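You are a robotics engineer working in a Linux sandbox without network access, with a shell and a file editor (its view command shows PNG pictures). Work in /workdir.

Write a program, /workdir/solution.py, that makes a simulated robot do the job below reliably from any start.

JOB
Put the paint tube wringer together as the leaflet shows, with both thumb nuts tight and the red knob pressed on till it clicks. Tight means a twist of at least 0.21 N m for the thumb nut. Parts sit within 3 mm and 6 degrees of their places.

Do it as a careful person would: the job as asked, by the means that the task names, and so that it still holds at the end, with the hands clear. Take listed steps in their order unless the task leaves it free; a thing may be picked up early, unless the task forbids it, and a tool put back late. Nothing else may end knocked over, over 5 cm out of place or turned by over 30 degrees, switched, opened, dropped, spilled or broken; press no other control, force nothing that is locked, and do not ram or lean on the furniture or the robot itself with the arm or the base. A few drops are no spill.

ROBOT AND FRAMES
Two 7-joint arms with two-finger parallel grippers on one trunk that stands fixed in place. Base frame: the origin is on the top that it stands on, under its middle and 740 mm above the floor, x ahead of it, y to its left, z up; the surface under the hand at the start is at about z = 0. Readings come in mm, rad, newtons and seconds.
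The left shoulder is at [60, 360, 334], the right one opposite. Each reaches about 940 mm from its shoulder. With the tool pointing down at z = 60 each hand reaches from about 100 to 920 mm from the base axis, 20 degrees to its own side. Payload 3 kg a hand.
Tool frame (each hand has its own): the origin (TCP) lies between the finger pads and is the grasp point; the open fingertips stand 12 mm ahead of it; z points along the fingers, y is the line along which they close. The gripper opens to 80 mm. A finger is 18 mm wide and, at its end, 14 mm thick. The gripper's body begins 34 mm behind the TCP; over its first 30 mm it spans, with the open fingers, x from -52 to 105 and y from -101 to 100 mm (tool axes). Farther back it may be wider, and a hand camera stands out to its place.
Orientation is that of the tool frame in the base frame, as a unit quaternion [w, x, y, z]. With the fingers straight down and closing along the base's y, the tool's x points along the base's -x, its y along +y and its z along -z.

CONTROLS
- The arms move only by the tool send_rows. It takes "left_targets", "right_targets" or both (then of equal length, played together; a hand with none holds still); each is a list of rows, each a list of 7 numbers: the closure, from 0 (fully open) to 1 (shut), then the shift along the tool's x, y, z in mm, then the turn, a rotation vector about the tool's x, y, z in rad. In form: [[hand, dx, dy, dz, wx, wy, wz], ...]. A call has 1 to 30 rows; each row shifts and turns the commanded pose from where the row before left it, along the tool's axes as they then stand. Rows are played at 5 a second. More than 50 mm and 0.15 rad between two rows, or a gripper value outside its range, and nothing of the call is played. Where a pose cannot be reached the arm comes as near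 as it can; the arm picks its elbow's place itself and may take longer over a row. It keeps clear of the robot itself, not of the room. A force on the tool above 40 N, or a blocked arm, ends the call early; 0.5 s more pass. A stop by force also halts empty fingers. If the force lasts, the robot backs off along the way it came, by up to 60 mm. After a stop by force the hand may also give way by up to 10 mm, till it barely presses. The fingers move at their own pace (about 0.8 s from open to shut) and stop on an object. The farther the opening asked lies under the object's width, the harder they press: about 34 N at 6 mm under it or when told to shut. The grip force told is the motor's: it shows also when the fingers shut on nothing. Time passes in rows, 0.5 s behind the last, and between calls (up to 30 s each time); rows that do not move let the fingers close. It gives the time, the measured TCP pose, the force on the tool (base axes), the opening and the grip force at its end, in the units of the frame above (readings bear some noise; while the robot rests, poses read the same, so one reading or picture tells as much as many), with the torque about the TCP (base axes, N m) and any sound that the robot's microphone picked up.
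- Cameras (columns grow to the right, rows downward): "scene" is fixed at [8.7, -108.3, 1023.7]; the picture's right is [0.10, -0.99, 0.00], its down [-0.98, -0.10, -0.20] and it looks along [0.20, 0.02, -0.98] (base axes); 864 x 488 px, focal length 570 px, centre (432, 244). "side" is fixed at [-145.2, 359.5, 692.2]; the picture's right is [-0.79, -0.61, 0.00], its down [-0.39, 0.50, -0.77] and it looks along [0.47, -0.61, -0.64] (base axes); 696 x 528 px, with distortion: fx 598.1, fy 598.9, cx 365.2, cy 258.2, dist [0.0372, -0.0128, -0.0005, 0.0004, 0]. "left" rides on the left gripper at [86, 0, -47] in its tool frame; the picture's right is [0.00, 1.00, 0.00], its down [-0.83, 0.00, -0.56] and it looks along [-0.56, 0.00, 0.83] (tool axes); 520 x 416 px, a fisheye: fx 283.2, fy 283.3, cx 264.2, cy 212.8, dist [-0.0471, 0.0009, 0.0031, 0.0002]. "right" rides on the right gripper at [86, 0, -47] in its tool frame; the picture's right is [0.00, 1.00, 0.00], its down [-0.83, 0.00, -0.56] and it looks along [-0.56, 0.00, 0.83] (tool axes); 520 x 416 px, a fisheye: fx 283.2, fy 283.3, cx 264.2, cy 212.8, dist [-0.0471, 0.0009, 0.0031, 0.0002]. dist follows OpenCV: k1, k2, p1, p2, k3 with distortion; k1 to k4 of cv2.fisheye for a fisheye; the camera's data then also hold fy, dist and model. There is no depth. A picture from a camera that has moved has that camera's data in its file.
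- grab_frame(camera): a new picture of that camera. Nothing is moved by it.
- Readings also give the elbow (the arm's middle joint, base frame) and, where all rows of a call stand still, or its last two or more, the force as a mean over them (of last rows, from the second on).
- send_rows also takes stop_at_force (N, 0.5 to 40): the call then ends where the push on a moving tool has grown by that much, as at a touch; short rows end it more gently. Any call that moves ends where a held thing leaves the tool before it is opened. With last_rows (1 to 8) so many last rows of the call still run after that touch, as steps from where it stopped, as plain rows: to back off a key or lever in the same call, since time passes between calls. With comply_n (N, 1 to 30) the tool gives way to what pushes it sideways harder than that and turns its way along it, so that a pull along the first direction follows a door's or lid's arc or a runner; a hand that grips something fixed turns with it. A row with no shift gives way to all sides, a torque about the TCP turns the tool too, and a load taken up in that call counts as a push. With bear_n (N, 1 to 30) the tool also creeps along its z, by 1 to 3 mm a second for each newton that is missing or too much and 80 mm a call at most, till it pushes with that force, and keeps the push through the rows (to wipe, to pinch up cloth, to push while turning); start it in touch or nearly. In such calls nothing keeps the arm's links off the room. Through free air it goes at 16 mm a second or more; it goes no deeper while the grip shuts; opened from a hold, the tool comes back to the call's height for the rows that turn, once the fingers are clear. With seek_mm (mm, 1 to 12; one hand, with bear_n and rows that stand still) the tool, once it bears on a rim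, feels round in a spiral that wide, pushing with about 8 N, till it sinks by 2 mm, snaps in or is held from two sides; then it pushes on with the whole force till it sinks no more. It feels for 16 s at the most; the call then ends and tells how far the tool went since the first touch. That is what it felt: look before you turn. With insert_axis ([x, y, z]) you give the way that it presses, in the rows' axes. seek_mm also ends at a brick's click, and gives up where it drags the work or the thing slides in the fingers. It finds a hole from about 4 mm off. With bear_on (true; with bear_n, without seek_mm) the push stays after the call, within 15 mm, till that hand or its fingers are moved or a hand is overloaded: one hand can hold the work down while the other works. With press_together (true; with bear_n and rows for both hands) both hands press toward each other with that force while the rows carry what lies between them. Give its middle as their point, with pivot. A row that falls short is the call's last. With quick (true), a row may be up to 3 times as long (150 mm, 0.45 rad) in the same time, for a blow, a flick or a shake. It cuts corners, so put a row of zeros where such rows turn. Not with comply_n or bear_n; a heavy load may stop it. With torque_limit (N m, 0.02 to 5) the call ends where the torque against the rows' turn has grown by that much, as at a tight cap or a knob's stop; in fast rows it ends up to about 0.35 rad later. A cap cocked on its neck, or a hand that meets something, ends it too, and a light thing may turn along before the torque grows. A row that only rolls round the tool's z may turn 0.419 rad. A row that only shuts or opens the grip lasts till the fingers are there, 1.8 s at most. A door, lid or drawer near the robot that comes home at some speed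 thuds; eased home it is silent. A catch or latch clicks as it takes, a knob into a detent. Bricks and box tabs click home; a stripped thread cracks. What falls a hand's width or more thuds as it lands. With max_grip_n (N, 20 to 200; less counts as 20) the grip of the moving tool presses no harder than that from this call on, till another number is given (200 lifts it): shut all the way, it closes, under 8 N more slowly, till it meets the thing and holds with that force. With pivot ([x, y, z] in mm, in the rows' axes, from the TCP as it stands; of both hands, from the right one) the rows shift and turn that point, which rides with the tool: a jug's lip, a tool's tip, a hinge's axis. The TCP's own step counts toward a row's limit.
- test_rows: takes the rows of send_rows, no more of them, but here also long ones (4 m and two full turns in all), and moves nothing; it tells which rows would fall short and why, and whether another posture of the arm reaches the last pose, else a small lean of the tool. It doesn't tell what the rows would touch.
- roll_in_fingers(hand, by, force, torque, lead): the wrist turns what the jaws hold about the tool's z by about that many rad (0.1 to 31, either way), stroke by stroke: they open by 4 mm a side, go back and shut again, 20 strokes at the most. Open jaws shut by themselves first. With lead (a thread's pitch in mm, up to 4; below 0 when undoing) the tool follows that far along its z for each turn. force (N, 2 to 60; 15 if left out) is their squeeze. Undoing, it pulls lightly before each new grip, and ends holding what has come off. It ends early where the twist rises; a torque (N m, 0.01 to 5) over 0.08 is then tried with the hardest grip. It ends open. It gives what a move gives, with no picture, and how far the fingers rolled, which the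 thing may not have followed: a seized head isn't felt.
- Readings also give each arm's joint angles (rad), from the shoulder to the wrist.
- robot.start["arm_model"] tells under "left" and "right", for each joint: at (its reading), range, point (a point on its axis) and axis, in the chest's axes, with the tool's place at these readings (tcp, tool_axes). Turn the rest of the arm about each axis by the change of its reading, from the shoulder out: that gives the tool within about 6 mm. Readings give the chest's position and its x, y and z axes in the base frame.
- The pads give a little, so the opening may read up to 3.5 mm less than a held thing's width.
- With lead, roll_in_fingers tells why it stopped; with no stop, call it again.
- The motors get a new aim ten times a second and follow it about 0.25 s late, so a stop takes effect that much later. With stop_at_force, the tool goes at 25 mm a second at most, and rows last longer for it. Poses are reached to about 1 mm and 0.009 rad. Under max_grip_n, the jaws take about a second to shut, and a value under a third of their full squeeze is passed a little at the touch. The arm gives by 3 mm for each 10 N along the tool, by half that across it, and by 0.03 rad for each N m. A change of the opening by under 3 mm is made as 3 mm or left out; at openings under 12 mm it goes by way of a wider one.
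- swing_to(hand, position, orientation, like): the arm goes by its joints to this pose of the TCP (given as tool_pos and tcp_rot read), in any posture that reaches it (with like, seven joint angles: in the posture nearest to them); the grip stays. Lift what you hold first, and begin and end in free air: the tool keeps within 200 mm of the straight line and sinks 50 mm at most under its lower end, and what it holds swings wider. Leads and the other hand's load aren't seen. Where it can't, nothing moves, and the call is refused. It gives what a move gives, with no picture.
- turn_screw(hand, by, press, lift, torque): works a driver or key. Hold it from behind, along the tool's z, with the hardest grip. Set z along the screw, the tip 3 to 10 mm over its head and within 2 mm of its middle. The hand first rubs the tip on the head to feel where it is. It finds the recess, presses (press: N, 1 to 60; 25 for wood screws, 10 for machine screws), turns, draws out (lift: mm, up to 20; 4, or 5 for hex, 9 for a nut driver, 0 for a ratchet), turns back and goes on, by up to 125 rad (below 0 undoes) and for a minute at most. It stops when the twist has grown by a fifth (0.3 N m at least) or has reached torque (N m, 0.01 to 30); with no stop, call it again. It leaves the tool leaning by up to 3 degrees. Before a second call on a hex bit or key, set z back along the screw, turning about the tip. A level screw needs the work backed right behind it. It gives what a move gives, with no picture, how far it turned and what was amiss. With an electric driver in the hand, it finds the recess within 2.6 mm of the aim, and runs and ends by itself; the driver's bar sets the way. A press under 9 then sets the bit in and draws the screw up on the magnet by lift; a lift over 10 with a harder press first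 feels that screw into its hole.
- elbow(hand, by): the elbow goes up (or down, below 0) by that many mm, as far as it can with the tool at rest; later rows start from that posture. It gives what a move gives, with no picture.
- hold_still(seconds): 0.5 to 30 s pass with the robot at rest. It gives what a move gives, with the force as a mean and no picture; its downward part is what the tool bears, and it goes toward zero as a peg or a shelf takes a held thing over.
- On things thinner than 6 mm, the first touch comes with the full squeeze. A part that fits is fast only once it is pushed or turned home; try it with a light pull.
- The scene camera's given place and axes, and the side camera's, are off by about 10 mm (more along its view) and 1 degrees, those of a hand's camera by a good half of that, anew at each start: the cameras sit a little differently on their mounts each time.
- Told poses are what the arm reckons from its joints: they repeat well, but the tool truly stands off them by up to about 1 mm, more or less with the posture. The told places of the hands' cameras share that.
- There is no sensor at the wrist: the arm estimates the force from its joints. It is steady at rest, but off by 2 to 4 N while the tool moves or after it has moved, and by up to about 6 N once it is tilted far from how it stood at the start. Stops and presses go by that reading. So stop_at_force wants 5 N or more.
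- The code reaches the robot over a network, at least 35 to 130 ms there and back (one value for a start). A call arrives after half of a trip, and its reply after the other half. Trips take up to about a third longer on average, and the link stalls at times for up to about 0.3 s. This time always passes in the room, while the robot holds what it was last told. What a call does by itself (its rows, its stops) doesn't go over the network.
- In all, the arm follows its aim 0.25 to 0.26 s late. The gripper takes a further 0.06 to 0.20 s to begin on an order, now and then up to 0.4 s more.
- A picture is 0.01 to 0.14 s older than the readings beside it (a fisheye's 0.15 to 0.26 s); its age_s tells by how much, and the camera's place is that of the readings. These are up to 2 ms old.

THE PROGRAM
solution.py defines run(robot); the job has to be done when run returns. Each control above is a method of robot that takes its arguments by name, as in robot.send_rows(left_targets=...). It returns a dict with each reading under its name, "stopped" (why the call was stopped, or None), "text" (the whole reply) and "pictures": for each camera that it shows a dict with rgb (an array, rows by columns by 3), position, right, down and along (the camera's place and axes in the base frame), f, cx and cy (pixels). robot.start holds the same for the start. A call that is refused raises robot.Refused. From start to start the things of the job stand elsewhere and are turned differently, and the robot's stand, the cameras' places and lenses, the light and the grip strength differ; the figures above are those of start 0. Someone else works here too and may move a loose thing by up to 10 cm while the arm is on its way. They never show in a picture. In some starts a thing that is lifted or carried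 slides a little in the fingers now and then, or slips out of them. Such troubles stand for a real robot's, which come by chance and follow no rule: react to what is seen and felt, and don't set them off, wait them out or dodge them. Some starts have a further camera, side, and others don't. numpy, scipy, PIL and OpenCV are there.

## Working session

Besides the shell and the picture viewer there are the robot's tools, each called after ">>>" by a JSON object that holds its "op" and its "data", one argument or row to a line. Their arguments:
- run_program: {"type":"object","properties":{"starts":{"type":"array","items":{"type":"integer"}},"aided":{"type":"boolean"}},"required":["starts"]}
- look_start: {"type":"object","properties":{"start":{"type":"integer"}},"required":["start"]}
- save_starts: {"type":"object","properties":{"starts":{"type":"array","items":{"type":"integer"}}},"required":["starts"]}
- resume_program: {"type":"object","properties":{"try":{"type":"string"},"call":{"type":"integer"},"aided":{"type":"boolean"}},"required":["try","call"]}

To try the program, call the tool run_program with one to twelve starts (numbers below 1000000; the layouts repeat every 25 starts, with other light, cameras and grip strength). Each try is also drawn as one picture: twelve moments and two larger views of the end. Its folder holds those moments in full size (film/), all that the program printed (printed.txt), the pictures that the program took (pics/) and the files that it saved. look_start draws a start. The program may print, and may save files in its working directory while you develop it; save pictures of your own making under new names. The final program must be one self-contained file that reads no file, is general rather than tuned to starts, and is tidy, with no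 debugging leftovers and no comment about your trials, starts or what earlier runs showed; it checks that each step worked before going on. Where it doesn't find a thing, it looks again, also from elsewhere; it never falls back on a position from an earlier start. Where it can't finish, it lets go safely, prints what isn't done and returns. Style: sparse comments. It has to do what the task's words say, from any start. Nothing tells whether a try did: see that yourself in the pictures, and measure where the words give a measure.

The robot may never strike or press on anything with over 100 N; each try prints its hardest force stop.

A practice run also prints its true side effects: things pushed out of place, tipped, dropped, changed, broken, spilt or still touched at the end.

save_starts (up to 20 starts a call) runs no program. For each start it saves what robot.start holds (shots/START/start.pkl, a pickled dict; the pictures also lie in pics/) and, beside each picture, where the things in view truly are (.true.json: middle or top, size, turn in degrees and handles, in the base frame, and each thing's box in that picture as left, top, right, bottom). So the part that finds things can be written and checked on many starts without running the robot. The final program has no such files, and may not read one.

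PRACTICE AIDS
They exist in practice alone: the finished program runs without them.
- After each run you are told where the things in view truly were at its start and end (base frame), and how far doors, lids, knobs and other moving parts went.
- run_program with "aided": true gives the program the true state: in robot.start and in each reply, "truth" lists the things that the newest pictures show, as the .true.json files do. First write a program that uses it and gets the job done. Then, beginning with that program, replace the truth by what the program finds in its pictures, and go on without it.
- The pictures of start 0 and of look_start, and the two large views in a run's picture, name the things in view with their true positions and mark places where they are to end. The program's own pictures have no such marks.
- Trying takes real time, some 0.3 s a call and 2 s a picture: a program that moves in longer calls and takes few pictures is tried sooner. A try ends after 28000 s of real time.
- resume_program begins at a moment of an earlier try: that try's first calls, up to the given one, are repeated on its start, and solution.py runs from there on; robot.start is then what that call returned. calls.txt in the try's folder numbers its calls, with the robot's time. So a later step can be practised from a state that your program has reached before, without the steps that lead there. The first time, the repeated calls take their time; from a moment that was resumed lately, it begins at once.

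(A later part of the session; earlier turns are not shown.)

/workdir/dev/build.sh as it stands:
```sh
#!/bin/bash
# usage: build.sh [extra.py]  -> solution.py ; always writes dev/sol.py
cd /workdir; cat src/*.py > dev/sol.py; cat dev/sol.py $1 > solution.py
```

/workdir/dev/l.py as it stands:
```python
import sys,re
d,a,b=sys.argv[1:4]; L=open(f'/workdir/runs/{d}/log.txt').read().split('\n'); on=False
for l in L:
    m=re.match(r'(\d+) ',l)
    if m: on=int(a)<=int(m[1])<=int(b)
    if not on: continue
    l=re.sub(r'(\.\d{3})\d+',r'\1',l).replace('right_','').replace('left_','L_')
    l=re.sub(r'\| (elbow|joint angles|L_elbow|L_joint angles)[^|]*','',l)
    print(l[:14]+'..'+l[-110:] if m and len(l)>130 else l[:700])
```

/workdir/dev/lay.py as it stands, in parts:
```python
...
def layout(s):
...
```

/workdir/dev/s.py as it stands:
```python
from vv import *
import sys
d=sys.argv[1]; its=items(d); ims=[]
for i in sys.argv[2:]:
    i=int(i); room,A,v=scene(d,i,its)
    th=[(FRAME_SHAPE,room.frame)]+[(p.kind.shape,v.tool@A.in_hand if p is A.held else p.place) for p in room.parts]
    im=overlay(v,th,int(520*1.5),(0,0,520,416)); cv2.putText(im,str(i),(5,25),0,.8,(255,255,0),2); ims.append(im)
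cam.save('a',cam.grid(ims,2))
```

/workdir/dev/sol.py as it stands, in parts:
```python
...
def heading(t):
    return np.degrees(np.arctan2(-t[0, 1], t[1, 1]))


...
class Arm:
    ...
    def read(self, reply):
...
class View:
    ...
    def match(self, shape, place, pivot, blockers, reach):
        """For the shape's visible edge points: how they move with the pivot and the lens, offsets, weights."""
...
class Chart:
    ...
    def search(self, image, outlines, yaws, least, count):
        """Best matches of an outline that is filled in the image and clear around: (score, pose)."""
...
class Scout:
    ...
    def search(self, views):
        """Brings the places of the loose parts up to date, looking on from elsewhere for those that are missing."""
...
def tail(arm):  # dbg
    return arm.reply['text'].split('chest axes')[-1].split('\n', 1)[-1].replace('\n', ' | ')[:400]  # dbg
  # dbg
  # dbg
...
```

>>> {"op": "resume_program", "data": {
  "try": "020_start20",
  "call": 761,
  "aided": true
}}

```text
start 20: the program ran to its end; ended at 1632 s after 104 calls; force stops 0; side effects: none; picture: runs/025_start20/film.png
truly, at the start (base frame, mm): long axle roller middle [133.0, -167.0, 24.0], turned -27.0 degrees; short axle roller middle [87.0, -133.0, 24.0], turned -27.0 degrees; brass pressure block middle [239.0, -562.0, 9.0], turned -129.0 degrees; brass pressure block middle [282.0, -523.0, 9.0], turned 65.0 degrees; bridge plate middle [316.0, -434.0, 4.0], turned -82.0 degrees; tube guide middle [420.0, -252.0, 8.0], turned -94.0 degrees; thumb nut middle [160.0, -561.0, 8.0], turned -29.0 degrees; thumb nut middle [117.0, -624.0, 8.0], turned -155.0 degrees; red hand knob middle [263.0, -11.0, 29.0], turned 76.0 degrees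; wringer leaflet middle [594.0, -209.0, 133.0], turned -99.0 degrees; wheel chock middle [266.0, 2.0, 12.0], turned -104.0 degrees
truly, at the end (base frame, mm): long axle roller middle [310.0, -259.0, 44.0], turned 0.0 degrees; brass pressure block middle [310.0, -294.0, 81.0], turned -90.0 degrees; bridge plate middle [310.0, -250.0, 95.0], turned -90.0 degrees; tube guide middle [267.0, -250.0, 58.0], turned -90.0 degrees; thumb nut middle [327.0, -205.0, 106.0], turned 140.0 degrees; thumb nut middle [117.0, -624.0, 8.0], turned -155.0 degrees; red hand knob middle [310.0, -316.0, 44.0], turned 1.0 degrees; pink mold half middle [306.0, 508.0, 13.0], turned -87.0 degrees; mold board middle [310.0, 680.0, 45.0], turned -90.0 degrees; blue mold half middle [216.0, 508.0, 10.0], turned -87.0 degrees; pressure plate middle [399.0, 455.0, 5.0], turned -92.0 degrees; wooden wedge middle [255.0, 428.0, 8.0], turned -87.0 degrees
[step 7 call 762] tube guide right direct 5.4 at 1485.5
#0   above: 0.88 [0.04 0.02 0.22 0.   0.   0.  ]
#1   down: 0.66 [ 0.04  0.05  0.04  0.    0.01 -0.  ]
#2   in hand: 0.60 [ 0.7 -0.1 -0.8] [-0.2 -0.1 -0.3] width 55.4  frame: 0.60 [-0.3 -0.7 -0.1]
#3   frame: 0.89 [0.3 0.1 1. ]
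  in: True [0.3 0.1 0.3] [0.8 0.5 2.9]
#4   seated: 0.00 [-0.1 -0.4 -0.5] 2.4
#5 #6 #7   seated: 0.81 [-0.5  0.7 -0. ] 0.6
[step 8 call 813] red knob right direct 3.4 at 1557.1
#8   above: 0.64 [-0.36 -1.46  0.03 -0.   -0.   -0.04]
#9   down: 0.62 [ 0.71  0.76  2.28 -0.    0.    0.05]
#10   in hand: 0.72 [ 0.5 -0.6 -0.4] [ 0.1 -0.2 -0.1] width 46.5  frame: 0.88 [-0.2 -0.1  0.6]
#11   in hand: 0.44 [-0.1 -0.2 -0.7] [ 0.5 -5.2 -1.3] width 46.5  frame: 0.00 [-0. -0.  0.]
  touch: [-0.3 -6.8  0.4] [-0.1 -1.5 -0.9] stopped in row 8 (right hand): the force on the tool changed by as much as was asked; the commanded pose now lies on the row's line, as far along as the tool got
  press: [ 0.6 -0.3  2.8] [ 0.2 -1.7  1.8] heard: snap | stopped in row 10 (right hand): it sank and bears again, or is held from two sides; the commanded pose is now the measured one
#12   seated: 0.65 [-0.9 -5.1 -2.8] 7.0
#13 #14 #15   seated: 0.57 [ 0.  -2.1  0.6] 0.6
```

```bash
cd /workdir; python dev/l.py 025_start20 838 850 | cut -c1-420; cd dev;  python s.py 025_start20 9 10 11 12 13 15
```

```text
838 hold_still {'seconds': 0.5} 
    clock: 1585.8 | tool_pos: [309.5, -349.3, 50.0] | tcp_rot: [-0.153, 0.693, 0.688, 0.152] | wrist_force: [0.4, -0.4, -0.1] | mean force: [0.43, -0.41, -0.03] | moment: [-0.03, 0.0, 0.06] | gripper_width: 46.5 | finger_force: 30.2 
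839 grab_frame {'camera': 'right'} 
    taken
840 send_rows ..003, 0.030, 0.007], [1.0, -0.109, -0.104, 0.439, -0.003, 0.030, 0.007], [1.0, 0.0, 0.0, 0.0, 0.0, 0.0, 0.0]]} 
    clock: 1587.4 | tool_pos: [309.7, -349.5, 48.7] | tcp_rot: [-0.185, 0.693, 0.671, 0.188] | wrist_force: [-1.2, 0.1, 0.4] | moment: [-0.05, -0.19, -0.1] | gripper_width: 46.5 | finger_force: 29.5 | right joints allow a turn about the tool's z of: [5.411, -1.222]
841 send_rows {'targets': [[1.0, 0.446, -0.525, 0.284, -7.824e-05, -0.008, -0.000], [1.0, 0.0, 0.0, 0.0, 0.0, 0.0, 0.0]]} 
    clock: 1588.4 | tool_pos: [309.1, -348.5, 48.8] | tcp_rot: [-0.181, 0.695, 0.672, 0.184] | wrist_force: [-0.6, -0.5, -0.9] | moment: [0.12, -0.08, -0.11] | gripper_width: 46.5 | finger_force: 30.2 | right joints allow a turn about the tool's z of: [5.411, -1.222]
842 send_rows {'targets': [[1.0, -0.448, 0.106, -0.125, 0.000, 0.004, -0.002], [1.0, 0.0, 0.0, 0.0, 0.0, 0.0, 0.0]]} 
    clock: 1589.3 | tool_pos: [309.1, -348.5, 48.8] | tcp_rot: [-0.181, 0.695, 0.672, 0.184] | wrist_force: [-0.6, -0.6, -0.7] | moment: [0.13, -0.08, -0.12] | gripper_width: 46.5 | finger_force: 29.7 | right joints allow a turn about the tool's z of: [5.411, -1.222]
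843 send_rows ..0, 2.320, -0.073, 1.365, 5.628e-05, 0.000, -0.000], [1.0, 0.0, 0.0, 0.0, 0.0, 0.0, 0.0]], 'stop_at_force': 8} 
    clock: 1591.5 | tool_pos: [308.9, -333.8, 49.1] | tcp_rot: [-0.179, 0.693, 0.672, 0.187] | wrist_force: [-0.1, -1.5, -0.9] | moment: [0.03, -0.12, 0.0] | gripper_width: 46.5 | finger_force: 30.4 | right joints allow a turn about the tool's z of: [5.411, -1.222] | stopped in row 8 (right hand): the force on the tool changed by as much as was asked; the commanded pose now lies on the row's line, as far along as the
844 send_rows ...0], [1.0, 0.0, 0.0, 0.0, 0.0, 0.0, 0.0]], 'bear_n': 28, 'seek_mm': 3, 'insert_axis': [0.864, -0.032, 0.501]} 
    clock: 1597.0 | tool_pos: [309.8, -327.3, 51.5] | tcp_rot: [-0.164, 0.692, 0.68, 0.176] | wrist_force: [0.2, -1.7, 1.8] | mean force: [1.17, -11.18, 1.87] | moment: [0.03, 0.06, 0.11] | gripper_width: 46.5 | finger_force: 29.7 | right joints allow a turn about the tool's z of: [5.411, -1.222] | the right tool went since the first touch: [1.0, 6.3, 2.5] | heard: snap | stopped in row 10 (right hand): it sank and b
845 send_rows {'targets': [[0.331, 0.0, 0.0, 0.0, 0.0, 0.0, 0.0]]} 
    clock: 1598.5 | tool_pos: [309.8, -327.3, 51.4] | tcp_rot: [-0.164, 0.692, 0.68, 0.176] | wrist_force: [-0.2, -0.8, 0.8] | mean force: [-0.13, -0.81, 0.88] | moment: [0.03, 0.04, 0.08] | gripper_width: 53.5 | finger_force: 0.1 | right joints allow a turn about the tool's z of: [5.411, -1.222]
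846 send_rows {'targets': [[0.331, 0.0, 0.0, 0.0, 0.0, 0.0, 0.0], [0.331, 0.0, 0.0, 0.0, 0.0, 0.0, 0.0]]} 
    clock: 1599.5 | tool_pos: [309.8, -327.3, 51.4] | tcp_rot: [-0.164, 0.692, 0.68, 0.176] | wrist_force: [-0.2, -0.7, 0.9] | mean force: [-0.17, -0.78, 0.8] | moment: [0.02, 0.05, 0.09] | gripper_width: 53.5 | finger_force: 0.1 | right joints allow a turn about the tool's z of: [5.411, -1.222]
847 send_rows ..1, -6.594, -0.032, -2.694, 0.002, 0.011, 0.006], [0.331, 0.0, 0.0, 0.0, 0.0, 0.0, 0.0]], 'stop_at_force': 15} 
    clock: 1601.2 | tool_pos: [309.1, -348.9, 48.4] | tcp_rot: [-0.181, 0.694, 0.671, 0.185] | wrist_force: [-1.5, 1.5, 1.1] | moment: [-0.16, -0.22, -0.08] | gripper_width: 53.5 | finger_force: 0.1 | right joints allow a turn about the tool's z of: [5.411, -1.222]
848 send_rows .., -5.789, 0.241, -4.249, 0.004, -0.044, -0.012], [0.331, 0.0, 0.0, 0.0, 0.0, 0.0, 0.0]], 'stop_at_force': 15} 
    clock: 1602.5 | tool_pos: [309.4, -363.1, 50.7] | tcp_rot: [-0.153, 0.693, 0.688, 0.153] | wrist_force: [0.5, 0.7, 0.9] | moment: [-0.05, -0.03, 0.08] | gripper_width: 53.5 | finger_force: 0.1 | right joints allow a turn about the tool's z of: [5.411, -1.222]
849 hold_still {'seconds': 0.5} 
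    clock: 1603.6 | tool_pos: [309.3, -362.9, 50.6] | tcp_rot: [-0.154, 0.692, 0.688, 0.152] | wrist_force: [0.4, 0.6, 0.7] | mean force: [0.46, 0.61, 0.98] | moment: [-0.04, -0.05, 0.09] | gripper_width: 53.5 | finger_force: 0.1 
850 grab_frame {'camera': 'right'} 
    taken
```

View /workdir/out/a.png

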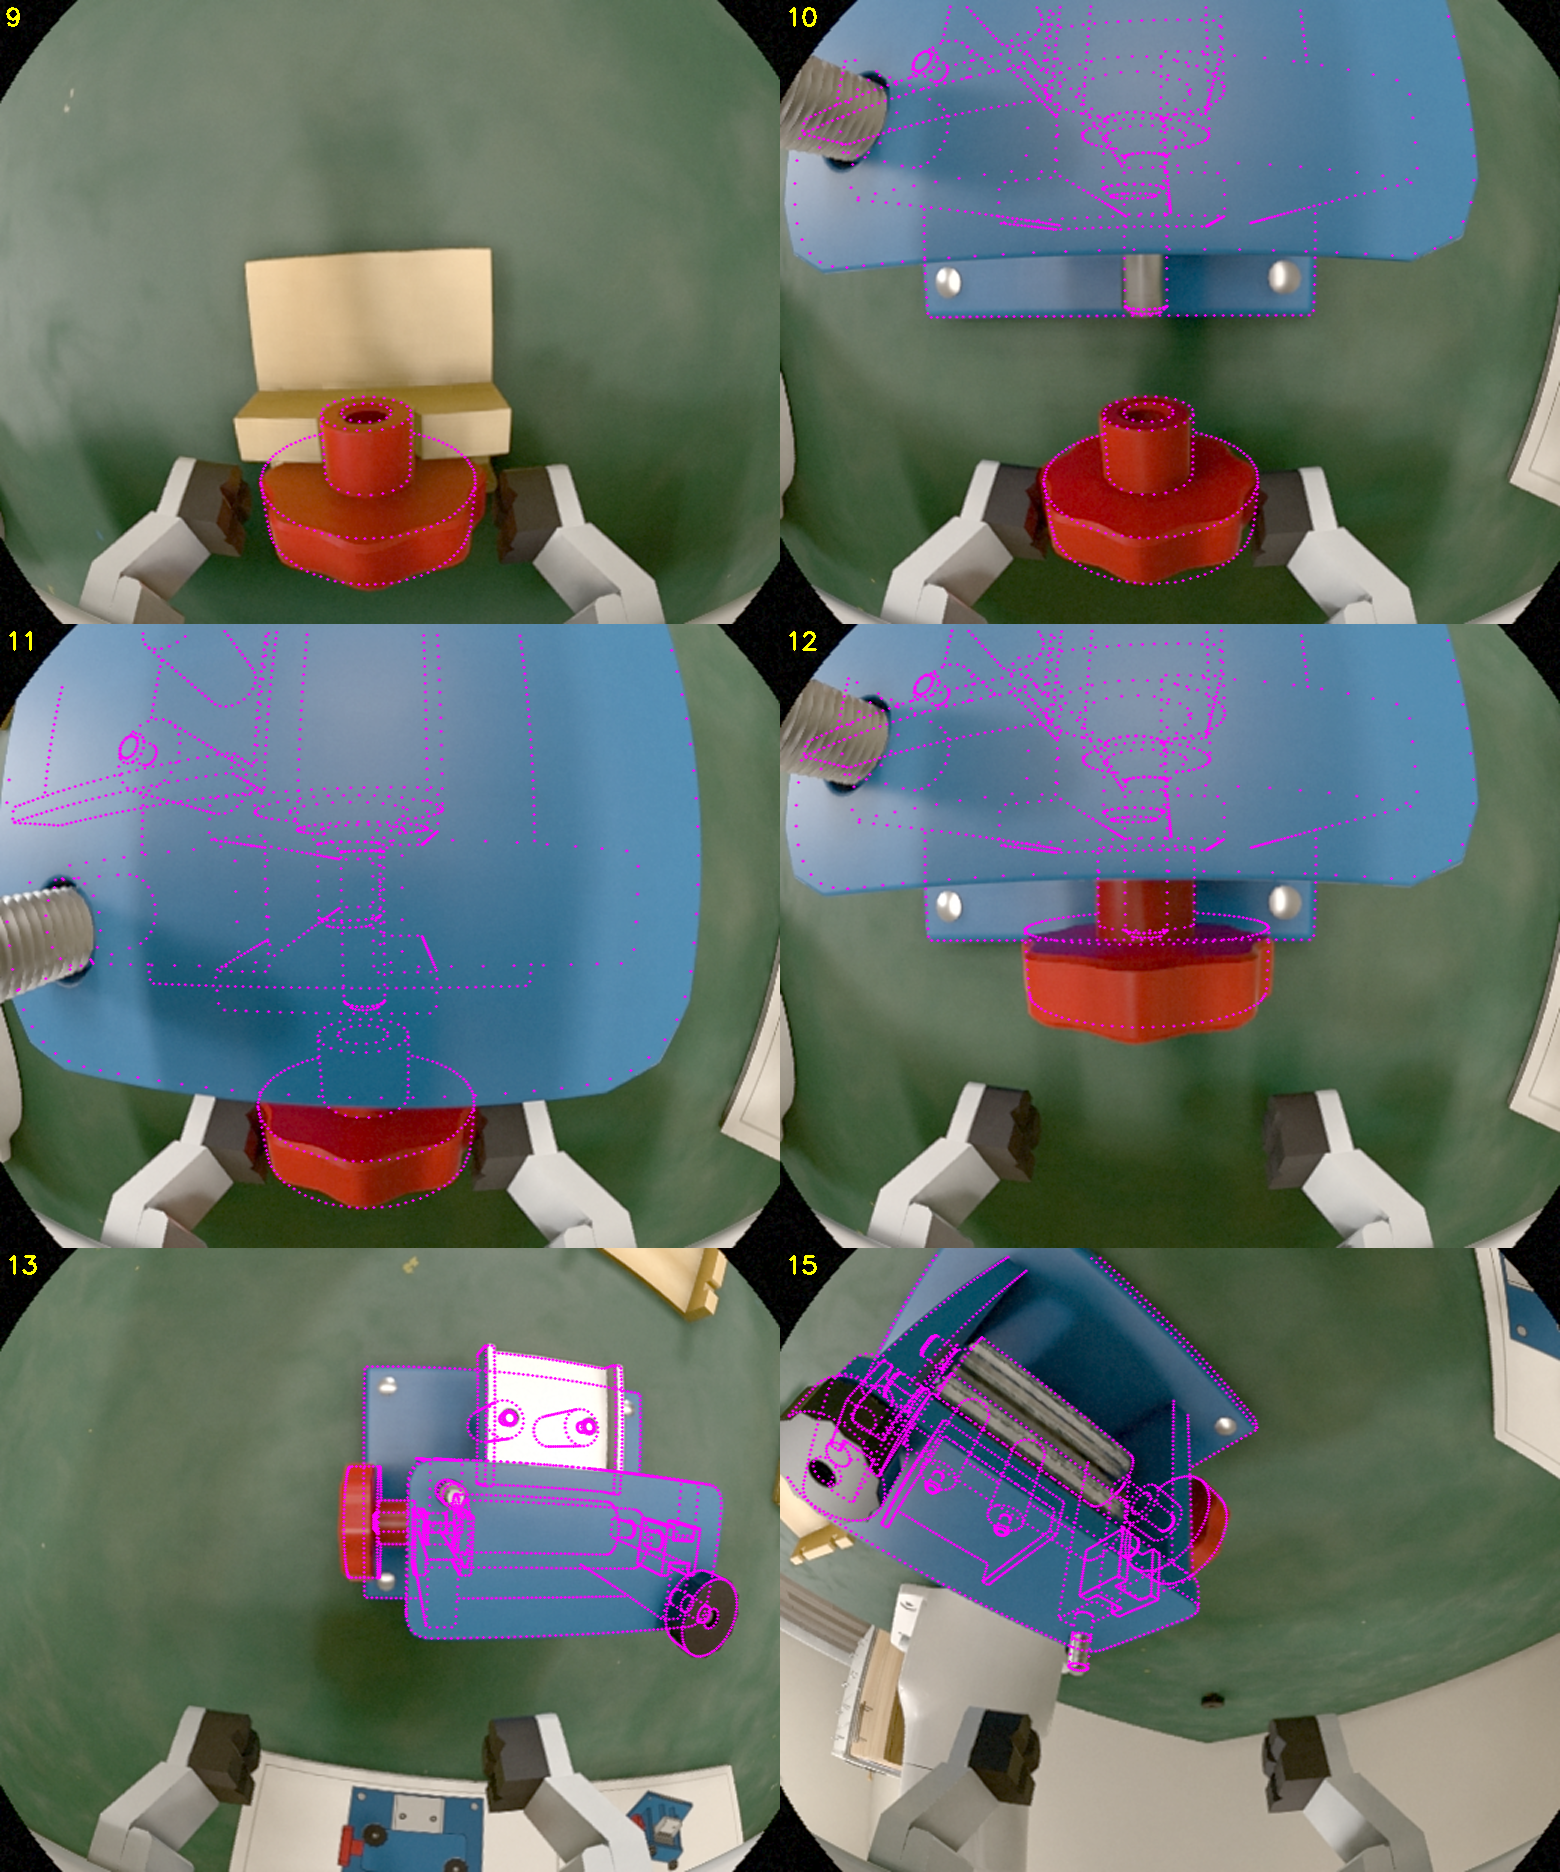

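```bash
cd /workdir; cat > dev/r_t.py <<'E'


def run(robot):
    np.set_printoptions(suppress=True)
    arm = Arm(robot, 'right')
    def nut():
        return [t['yaw'] for t in robot.grab_frame(camera='right')['truth'] if t['name'] == 'thumb nut' and t['centre'][2] > 90]
    print(nut())
    for k in (dict(by=31, lead=1, torque=0.25), dict(by=2, lead=1, torque=0.3), dict(by=2, lead=1, torque=0.35), dict(by=1.2, torque=0.45, force=60), dict(by=1.2, torque=0.6, force=60), dict(by=1.2, torque=0.3, force=60), dict(by=6, lead=1, torque=0.7)):
        arm.read(robot.roll_in_fingers(hand='right', **k))
        print(k, nut(), arm.reply['clock'], arm.tool[2, 3], round(heading(arm.tool)), tail(arm))
    print(list(arm.reply))
E
dev/build.sh dev/r_t.py
```

```text
(no output)
```

>>> {"op": "resume_program", "data": {
  "try": "020_start20",
  "call": 753,
  "aided": true
}}

```text
start 20: the program ran to its end; ended at 1564 s after 15 calls; force stops 0; side effects: none; picture: runs/026_start20/film.png
truly, at the start (base frame, mm): long axle roller middle [133.0, -167.0, 24.0], turned -27.0 degrees; short axle roller middle [87.0, -133.0, 24.0], turned -27.0 degrees; brass pressure block middle [239.0, -562.0, 9.0], turned -129.0 degrees; brass pressure block middle [282.0, -523.0, 9.0], turned 65.0 degrees; bridge plate middle [316.0, -434.0, 4.0], turned -82.0 degrees; tube guide middle [420.0, -252.0, 8.0], turned -94.0 degrees; thumb nut middle [160.0, -561.0, 8.0], turned -29.0 degrees; thumb nut middle [117.0, -624.0, 8.0], turned -155.0 degrees; red hand knob middle [263.0, -11.0, 29.0], turned 76.0 degrees; wringer leaflet middle [594.0, -209.0, 133.0], turned -99.0 degrees; wheel chock middle [266.0, 2.0, 12.0], turned -104.0 degrees
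truly, at the end (base frame, mm): long axle roller middle [310.0, -260.0, 44.0], turned 0.0 degrees; short axle roller middle [311.0, -250.0, 68.0], turned 0.0 degrees; brass pressure block middle [310.0, -204.0, 81.0], turned 90.0 degrees; bridge plate middle [310.0, -250.0, 95.0], turned -90.0 degrees; tube guide middle [420.0, -252.0, 8.0], turned -94.0 degrees; thumb nut middle [327.0, -205.0, 106.0], turned 128.0 degrees; thumb nut middle [117.0, -624.0, 8.0], turned -155.0 degrees; red hand knob middle [263.0, -11.0, 29.0], turned 76.0 degrees; wheel chock middle [266.0, 2.0, 12.0], turned -104.0 degrees; roller cradle middle [112.0, -146.0, 14.0], turned -117.0 degrees; wringer leaflet middle [594.0, -209.0, 133.0], turned -99.0 degrees; pink mold half middle [306.0, 508.0, 13.0], turned -87.0 degrees; mold board middle [310.0, 680.0, 45.0], turned -90.0 degrees; blue mold half middle [216.0, 508.0, 10.0], turned -87.0 degrees; pressure plate middle [399.0, 455.0, 5.0], turned -92.0 degrees; wooden wedge middle [255.0, 428.0, 8.0], turned -87.0 degrees
[-66.0]
{'by': 31, 'lead': 1, 'torque': 0.25} [143.0] 1446.3 115.1 -20 fingers rolled: 2.356 | strokes: 3 | stopped: the twist at the wrist rose to the torque asked for
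{'by': 2, 'lead': 1, 'torque': 0.3} [137.0] 1458.1 114.8 -28 fingers rolled: 0.017 | strokes: 2 | stopped: the twist at the wrist rose to the torque asked for
{'by': 2, 'lead': 1, 'torque': 0.35} [136.0] 1478.5 114.2 -82 fingers rolled: 2.007 | strokes: 3
{'by': 1.2, 'torque': 0.45, 'force': 60} [130.0] 1498.7 113.8 -97 fingers rolled: 0.175 | strokes: 2 | stopped: the twist at the wrist rose to the torque asked for
{'by': 1.2, 'torque': 0.6, 'force': 60} [129.0] 1514.1 114.2 -117 fingers rolled: 1.204 | strokes: 2
{'by': 1.2, 'torque': 0.3, 'force': 60} [129.0] 1535.1 115.1 -66 fingers rolled: 0.14 | strokes: 2 | stopped: the twist at the wrist rose to the torque asked for
{'by': 6, 'lead': 1, 'torque': 0.7} [128.0] 1563.7 115.7 -50 fingers rolled: 6.004 | strokes: 3
['stopped', 'text', 'clock', 'left_tool_pos', 'left_tcp_rot', 'left_wrist_force', 'left_mean force', 'left_moment', 'left_gripper_width', 'left_finger_force', 'left_joint angles', 'left_elbow', 'right_tool_pos', 'right_tcp_rot', 'right_wrist_force', 'right_mean force', 'right_moment', 'right_gripper_width', 'right_finger_force', 'right_joint angles', 'right_elbow', 'chest position', 'chest axes', 'fingers rolled', 'strokes', 'truth', 'pictures']
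```

```bash
cd /workdir; python - <<'E'
import re,numpy as np
np.set_printoptions(precision=2,suppress=True,linewidth=200)
L=open('runs/019_start20/log.txt').read().split('\n'); D=[]
for a,b in zip(L,L[1:]):
    if re.match(r'\d+ swing_to',a):
        like=np.array(eval(re.search(r"'like': (\[.*\])",a)[1])); q=np.array(eval(re.search(r"joint angles: (\[.*?\])",b)[1])); e=re.search(r"elbow: (\[.*?\])",b)[1]
        D.append(np.abs(q-like).max())
        if D[-1]>0.15 and int(a.split()[0])<2925: print(a.split()[0],like,q,e,re.search(r"tool_pos: (\[.*?\])",b)[1])
print(np.percentile(D,[50,90,95,99]),len(D))
E
grep -c REFUSED runs/019_start20/log.txt; cd dev; python - <<'E'
from lay import *
r=layout(20)
for a in r.arms: print(a.chain.low,a.chain.high)
E
```

```text
339 [ 0.52 -0.02  0.2   2.82 -1.91 -0.06 -0.11] [ 0.69 -0.02  0.04  2.82 -1.94 -0.05 -0.08] [116.0, -309.9, 651.9] [238.1, -79.4, 116.5]
400 [-0.66  0.03  0.27  2.68 -1.82 -0.14 -1.28] [-0.27  0.02 -0.11  2.68 -1.82 -0.14 -1.28] [143.9, -392.9, 647.9] [459.1, -398.9, 149.3]
508 [ 1.65  0.91 -2.56  2.83  0.7   1.1   1.87] [ 1.5   0.99 -2.44  2.81  0.83  1.2   1.77] [130.0, -134.1, 560.0] [283.4, -601.7, 304.9]
800 [ 1.89  0.72 -2.68  2.95  0.54  1.1   1.87] [ 1.49  0.94 -2.28  2.92  0.84  1.33  1.62] [140.9, -143.1, 564.0] [256.2, -537.8, 218.9]
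882 [-0.07  0.04  0.37  2.76 -0.04  0.35 -0.53] [ 0.13  0.04  0.18  2.76 -0.03  0.35 -0.54] [149.9, -333.0, 647.0] [431.7, -238.8, 107.4]
894 [ 0.17 -0.04  0.19  2.83  0.02  0.35 -0.53] [ 0.   -0.04  0.36  2.82  0.03  0.36 -0.53] [125.0, -330.0, 653.0] [405.7, -230.7, 113.6]
1103 [ 2.56  0.77 -2.65  2.82  0.27  0.88 -2.63] [ 2.4   0.84 -2.49  2.81  0.44  0.92 -2.76] [-48.0, -194.1, 593.0] [404.9, -416.7, 304.8]
1123 [ 0.21 -0.03  0.15  2.82  0.01  0.35 -0.53] [ 0.   -0.03  0.36  2.82  0.04  0.35 -0.55] [128.0, -330.9, 651.9] [409.1, -230.8, 113.2]
1132 [-0.11  0.04  0.42  2.75 -0.05  0.35  1.57] [ 0.08  0.04  0.23  2.75 -0.03  0.35  1.56] [149.9, -333.9, 646.9] [432.4, -239.0, 107.6]
1141 [ 0.21 -0.03  0.15  2.82  0.01  0.35 -0.53] [-0.03 -0.03  0.39  2.81  0.04  0.36 -0.55] [128.0, -331.0, 652.1] [409.3, -230.9, 113.2]
1153 [-0.88 -0.07  0.78  2.77  0.14  0.83  1.48] [-0.71 -0.06  0.59  2.77  0.12  0.83  1.5 ] [128.1, -357.1, 653.1] [359.3, -390.1, 113.1]
1290 [ 1.25  0.04 -1.    2.78  0.1   0.35 -0.71] [ 1.09  0.03 -0.85  2.77  0.09  0.35 -0.7 ] [145.0, -331.3, 648.0] [434.2, -271.5, 107.7]
1354 [ 0.95 -0.23 -2.18  2.61  2.69 -0.44 -2.75] [ 0.83 -0.27 -2.02  2.63  2.57 -0.46 -2.61] [33.1, -498.0, 628.9] [116.7, -623.3, 107.6]
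1366 [ 0.95 -0.23 -2.18  2.61  2.69 -0.44 -2.75] [ 0.82 -0.28 -2.01  2.63  2.56 -0.46 -2.59] [31.9, -498.9, 628.0] [116.9, -623.5, 107.3]
1401 [ 0.95 -0.23 -2.18  2.61  2.69 -0.44 -2.75] [ 0.82 -0.27 -2.02  2.63  2.56 -0.46 -2.59] [33.0, -498.1, 628.9] [116.1, -623.8, 107.7]
1522 [ 0.4  -0.02 -0.06  2.83 -0.    0.33 -0.53] [ 0.65 -0.02 -0.32  2.83 -0.02  0.33 -0.52] [132.0, -337.1, 651.9] [404.9, -236.4, 108.0]
1528 [ 0.83  0.02 -0.58  2.78  0.03  0.34 -0.65] [ 0.48  0.02 -0.23  2.78  0.02  0.35 -0.64] [145.0, -337.0, 648.1] [431.2, -266.7, 107.3]
1531 [ 0.7   0.02 -0.45  2.78  0.02  0.34  1.45] [ 0.49  0.02 -0.24  2.78  0.02  0.35  1.45] [145.0, -337.0, 648.1] [431.1, -266.4, 107.4]
1540 [ 0.4  -0.02 -0.06  2.83 -0.    0.33 -0.53] [ 0.66 -0.02 -0.32  2.83 -0.02  0.34 -0.52] [133.1, -336.0, 651.0] [405.4, -236.0, 107.8]
1546 [ 0.83  0.02 -0.58  2.78  0.03  0.34 -0.65] [ 0.49  0.02 -0.24  2.78  0.01  0.35 -0.63] [145.0, -337.2, 649.1] [431.0, -266.1, 107.8]
1549 [ 0.7   0.02 -0.45  2.78  0.02  0.34  1.45] [ 0.5   0.02 -0.25  2.78  0.02  0.34  1.46] [144.1, -336.8, 648.9] [430.9, -266.3, 108.0]
1657 [ 0.95 -0.23 -2.18  2.61  2.69 -0.44 -2.75] [ 0.81 -0.28 -2.01  2.63  2.56 -0.46 -2.59] [31.9, -499.0, 628.0] [117.0, -624.2, 108.1]
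1708 [ 0.49 -1.17  0.15  1.86  0.53  1.11  1.26] [ 1.55 -1.03  0.1   1.85 -0.61  1.15  1.99] [46.9, -589.9, 566.0] [89.3, -158.5, 916.4]
1726 [-0.96  0.23  0.76  2.66 -2.35 -0.22  1.27] [-0.99  0.22  0.76  2.7  -2.19 -0.21  1.08] [177.0, -434.9, 630.0] [381.2, -296.6, 106.5]
1964 [ 0.95 -0.23 -2.18  2.61  2.69 -0.44 -2.75] [ 0.82 -0.27 -2.02  2.63  2.57 -0.46 -2.6 ] [33.0, -498.0, 629.1] [116.9, -623.6, 107.9]
1994 [ 2.07 -0.01 -1.36  2.53  0.08  1.18 -0.07] [ 1.88 -0.   -1.17  2.53  0.09  1.18 -0.08] [123.0, -305.9, 650.2] [304.9, -130.7, 161.7]
2001 [ 1.66 -0.01 -1.29  2.69  0.23  0.61  0.26] [ 1.26 -0.   -0.89  2.68  0.26  0.62  0.24] [136.9, -331.0, 649.9] [411.8, -209.2, 125.2]
2238 [ 0.95 -0.23 -2.18  2.61  2.69 -0.44 -2.75] [ 0.83 -0.27 -2.03  2.63  2.57 -0.46 -2.61] [33.9, -497.8, 629.0] [116.7, -623.9, 108.0]
2301 [ 0.95 -0.23 -2.18  2.61  2.69 -0.44 -2.75] [ 0.81 -0.27 -2.01  2.63  2.56 -0.45 -2.6 ] [31.9, -496.9, 629.1] [116.7, -624.1, 108.1]
2362 [ 1.88  0.02 -1.38  2.74  0.34  0.37  0.17] [ 1.43  0.01 -0.93  2.74  0.3   0.37  0.2 ] [133.1, -317.9, 649.9] [414.6, -172.6, 122.2]
2422 [ 0.46 -0.02 -0.12  2.83 -0.01  0.33 -0.53] [ 0.27 -0.02  0.08  2.83  0.01  0.33 -0.54] [132.1, -333.9, 652.1] [405.6, -237.2, 108.0]
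2425 [ 0.61 -0.02 -0.27  2.83 -0.01  0.33  1.57] [ 0.21 -0.02  0.13  2.83  0.    0.33  1.56] [132.0, -334.1, 651.0] [406.1, -238.0, 107.6]
2431 [-0.19  0.04  0.49  2.76 -0.05  0.35  1.57] [-0.01  0.04  0.31  2.75 -0.05  0.35  1.56] [151.0, -334.9, 646.9] [432.3, -240.3, 107.1]
2496 [ 0.75 -0.19 -1.69  2.77  2.63 -0.39 -2.39] [ 0.71 -0.24 -1.62  2.79  2.5  -0.41 -2.23] [53.0, -475.0, 640.0] [158.4, -559.9, 107.5]
2547 [ 1.25 -0.01 -1.57  2.76  1.78  0.08 -1.83] [ 1.02 -0.   -1.34  2.76  1.78  0.09 -1.82] [138.0, -387.0, 650.0] [388.4, -540.9, 120.7]
2611 [ 0.95 -0.23 -2.18  2.61  2.69 -0.44 -2.75] [ 0.82 -0.27 -2.02  2.63  2.56 -0.46 -2.6 ] [31.9, -498.0, 628.8] [116.3, -624.2, 107.7]
2913 [ 1.03 -0.04 -0.69  2.82 -0.08  0.35  1.63] [ 0.83 -0.04 -0.48  2.82 -0.04  0.35  1.6 ] [129.0, -340.8, 653.1] [406.2, -230.8, 113.8]
2919 [ 0.67 -1.35  0.15  2.22  0.81  1.14  1.21] [ 1.56 -1.26  0.05  2.28 -0.18  0.89  1.92] [54.1, -634.9, 510.1] [54.5, -128.2, 797.9]
2920 [ 0.83 -1.6   0.73  1.94  0.61  1.44  1.26] [ 1.29 -1.11  0.91  1.97 -0.03  1.27  1.74] [-74.1, -592.9, 519.9] [-308.3, -125.2, 643.5]
[0.04 0.1  0.14 0.45] 1215
200
[-2.86 -1.73 -2.86  0.1  -2.86 -0.58 -3.65] [2.86 1.73 2.86 3.04 2.86 3.12 2.08]
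[-2.86 -1.73 -2.86  0.1  -2.86 -0.58 -3.65] [2.86 1.73 2.86 3.04 2.86 3.12 2.08]
```

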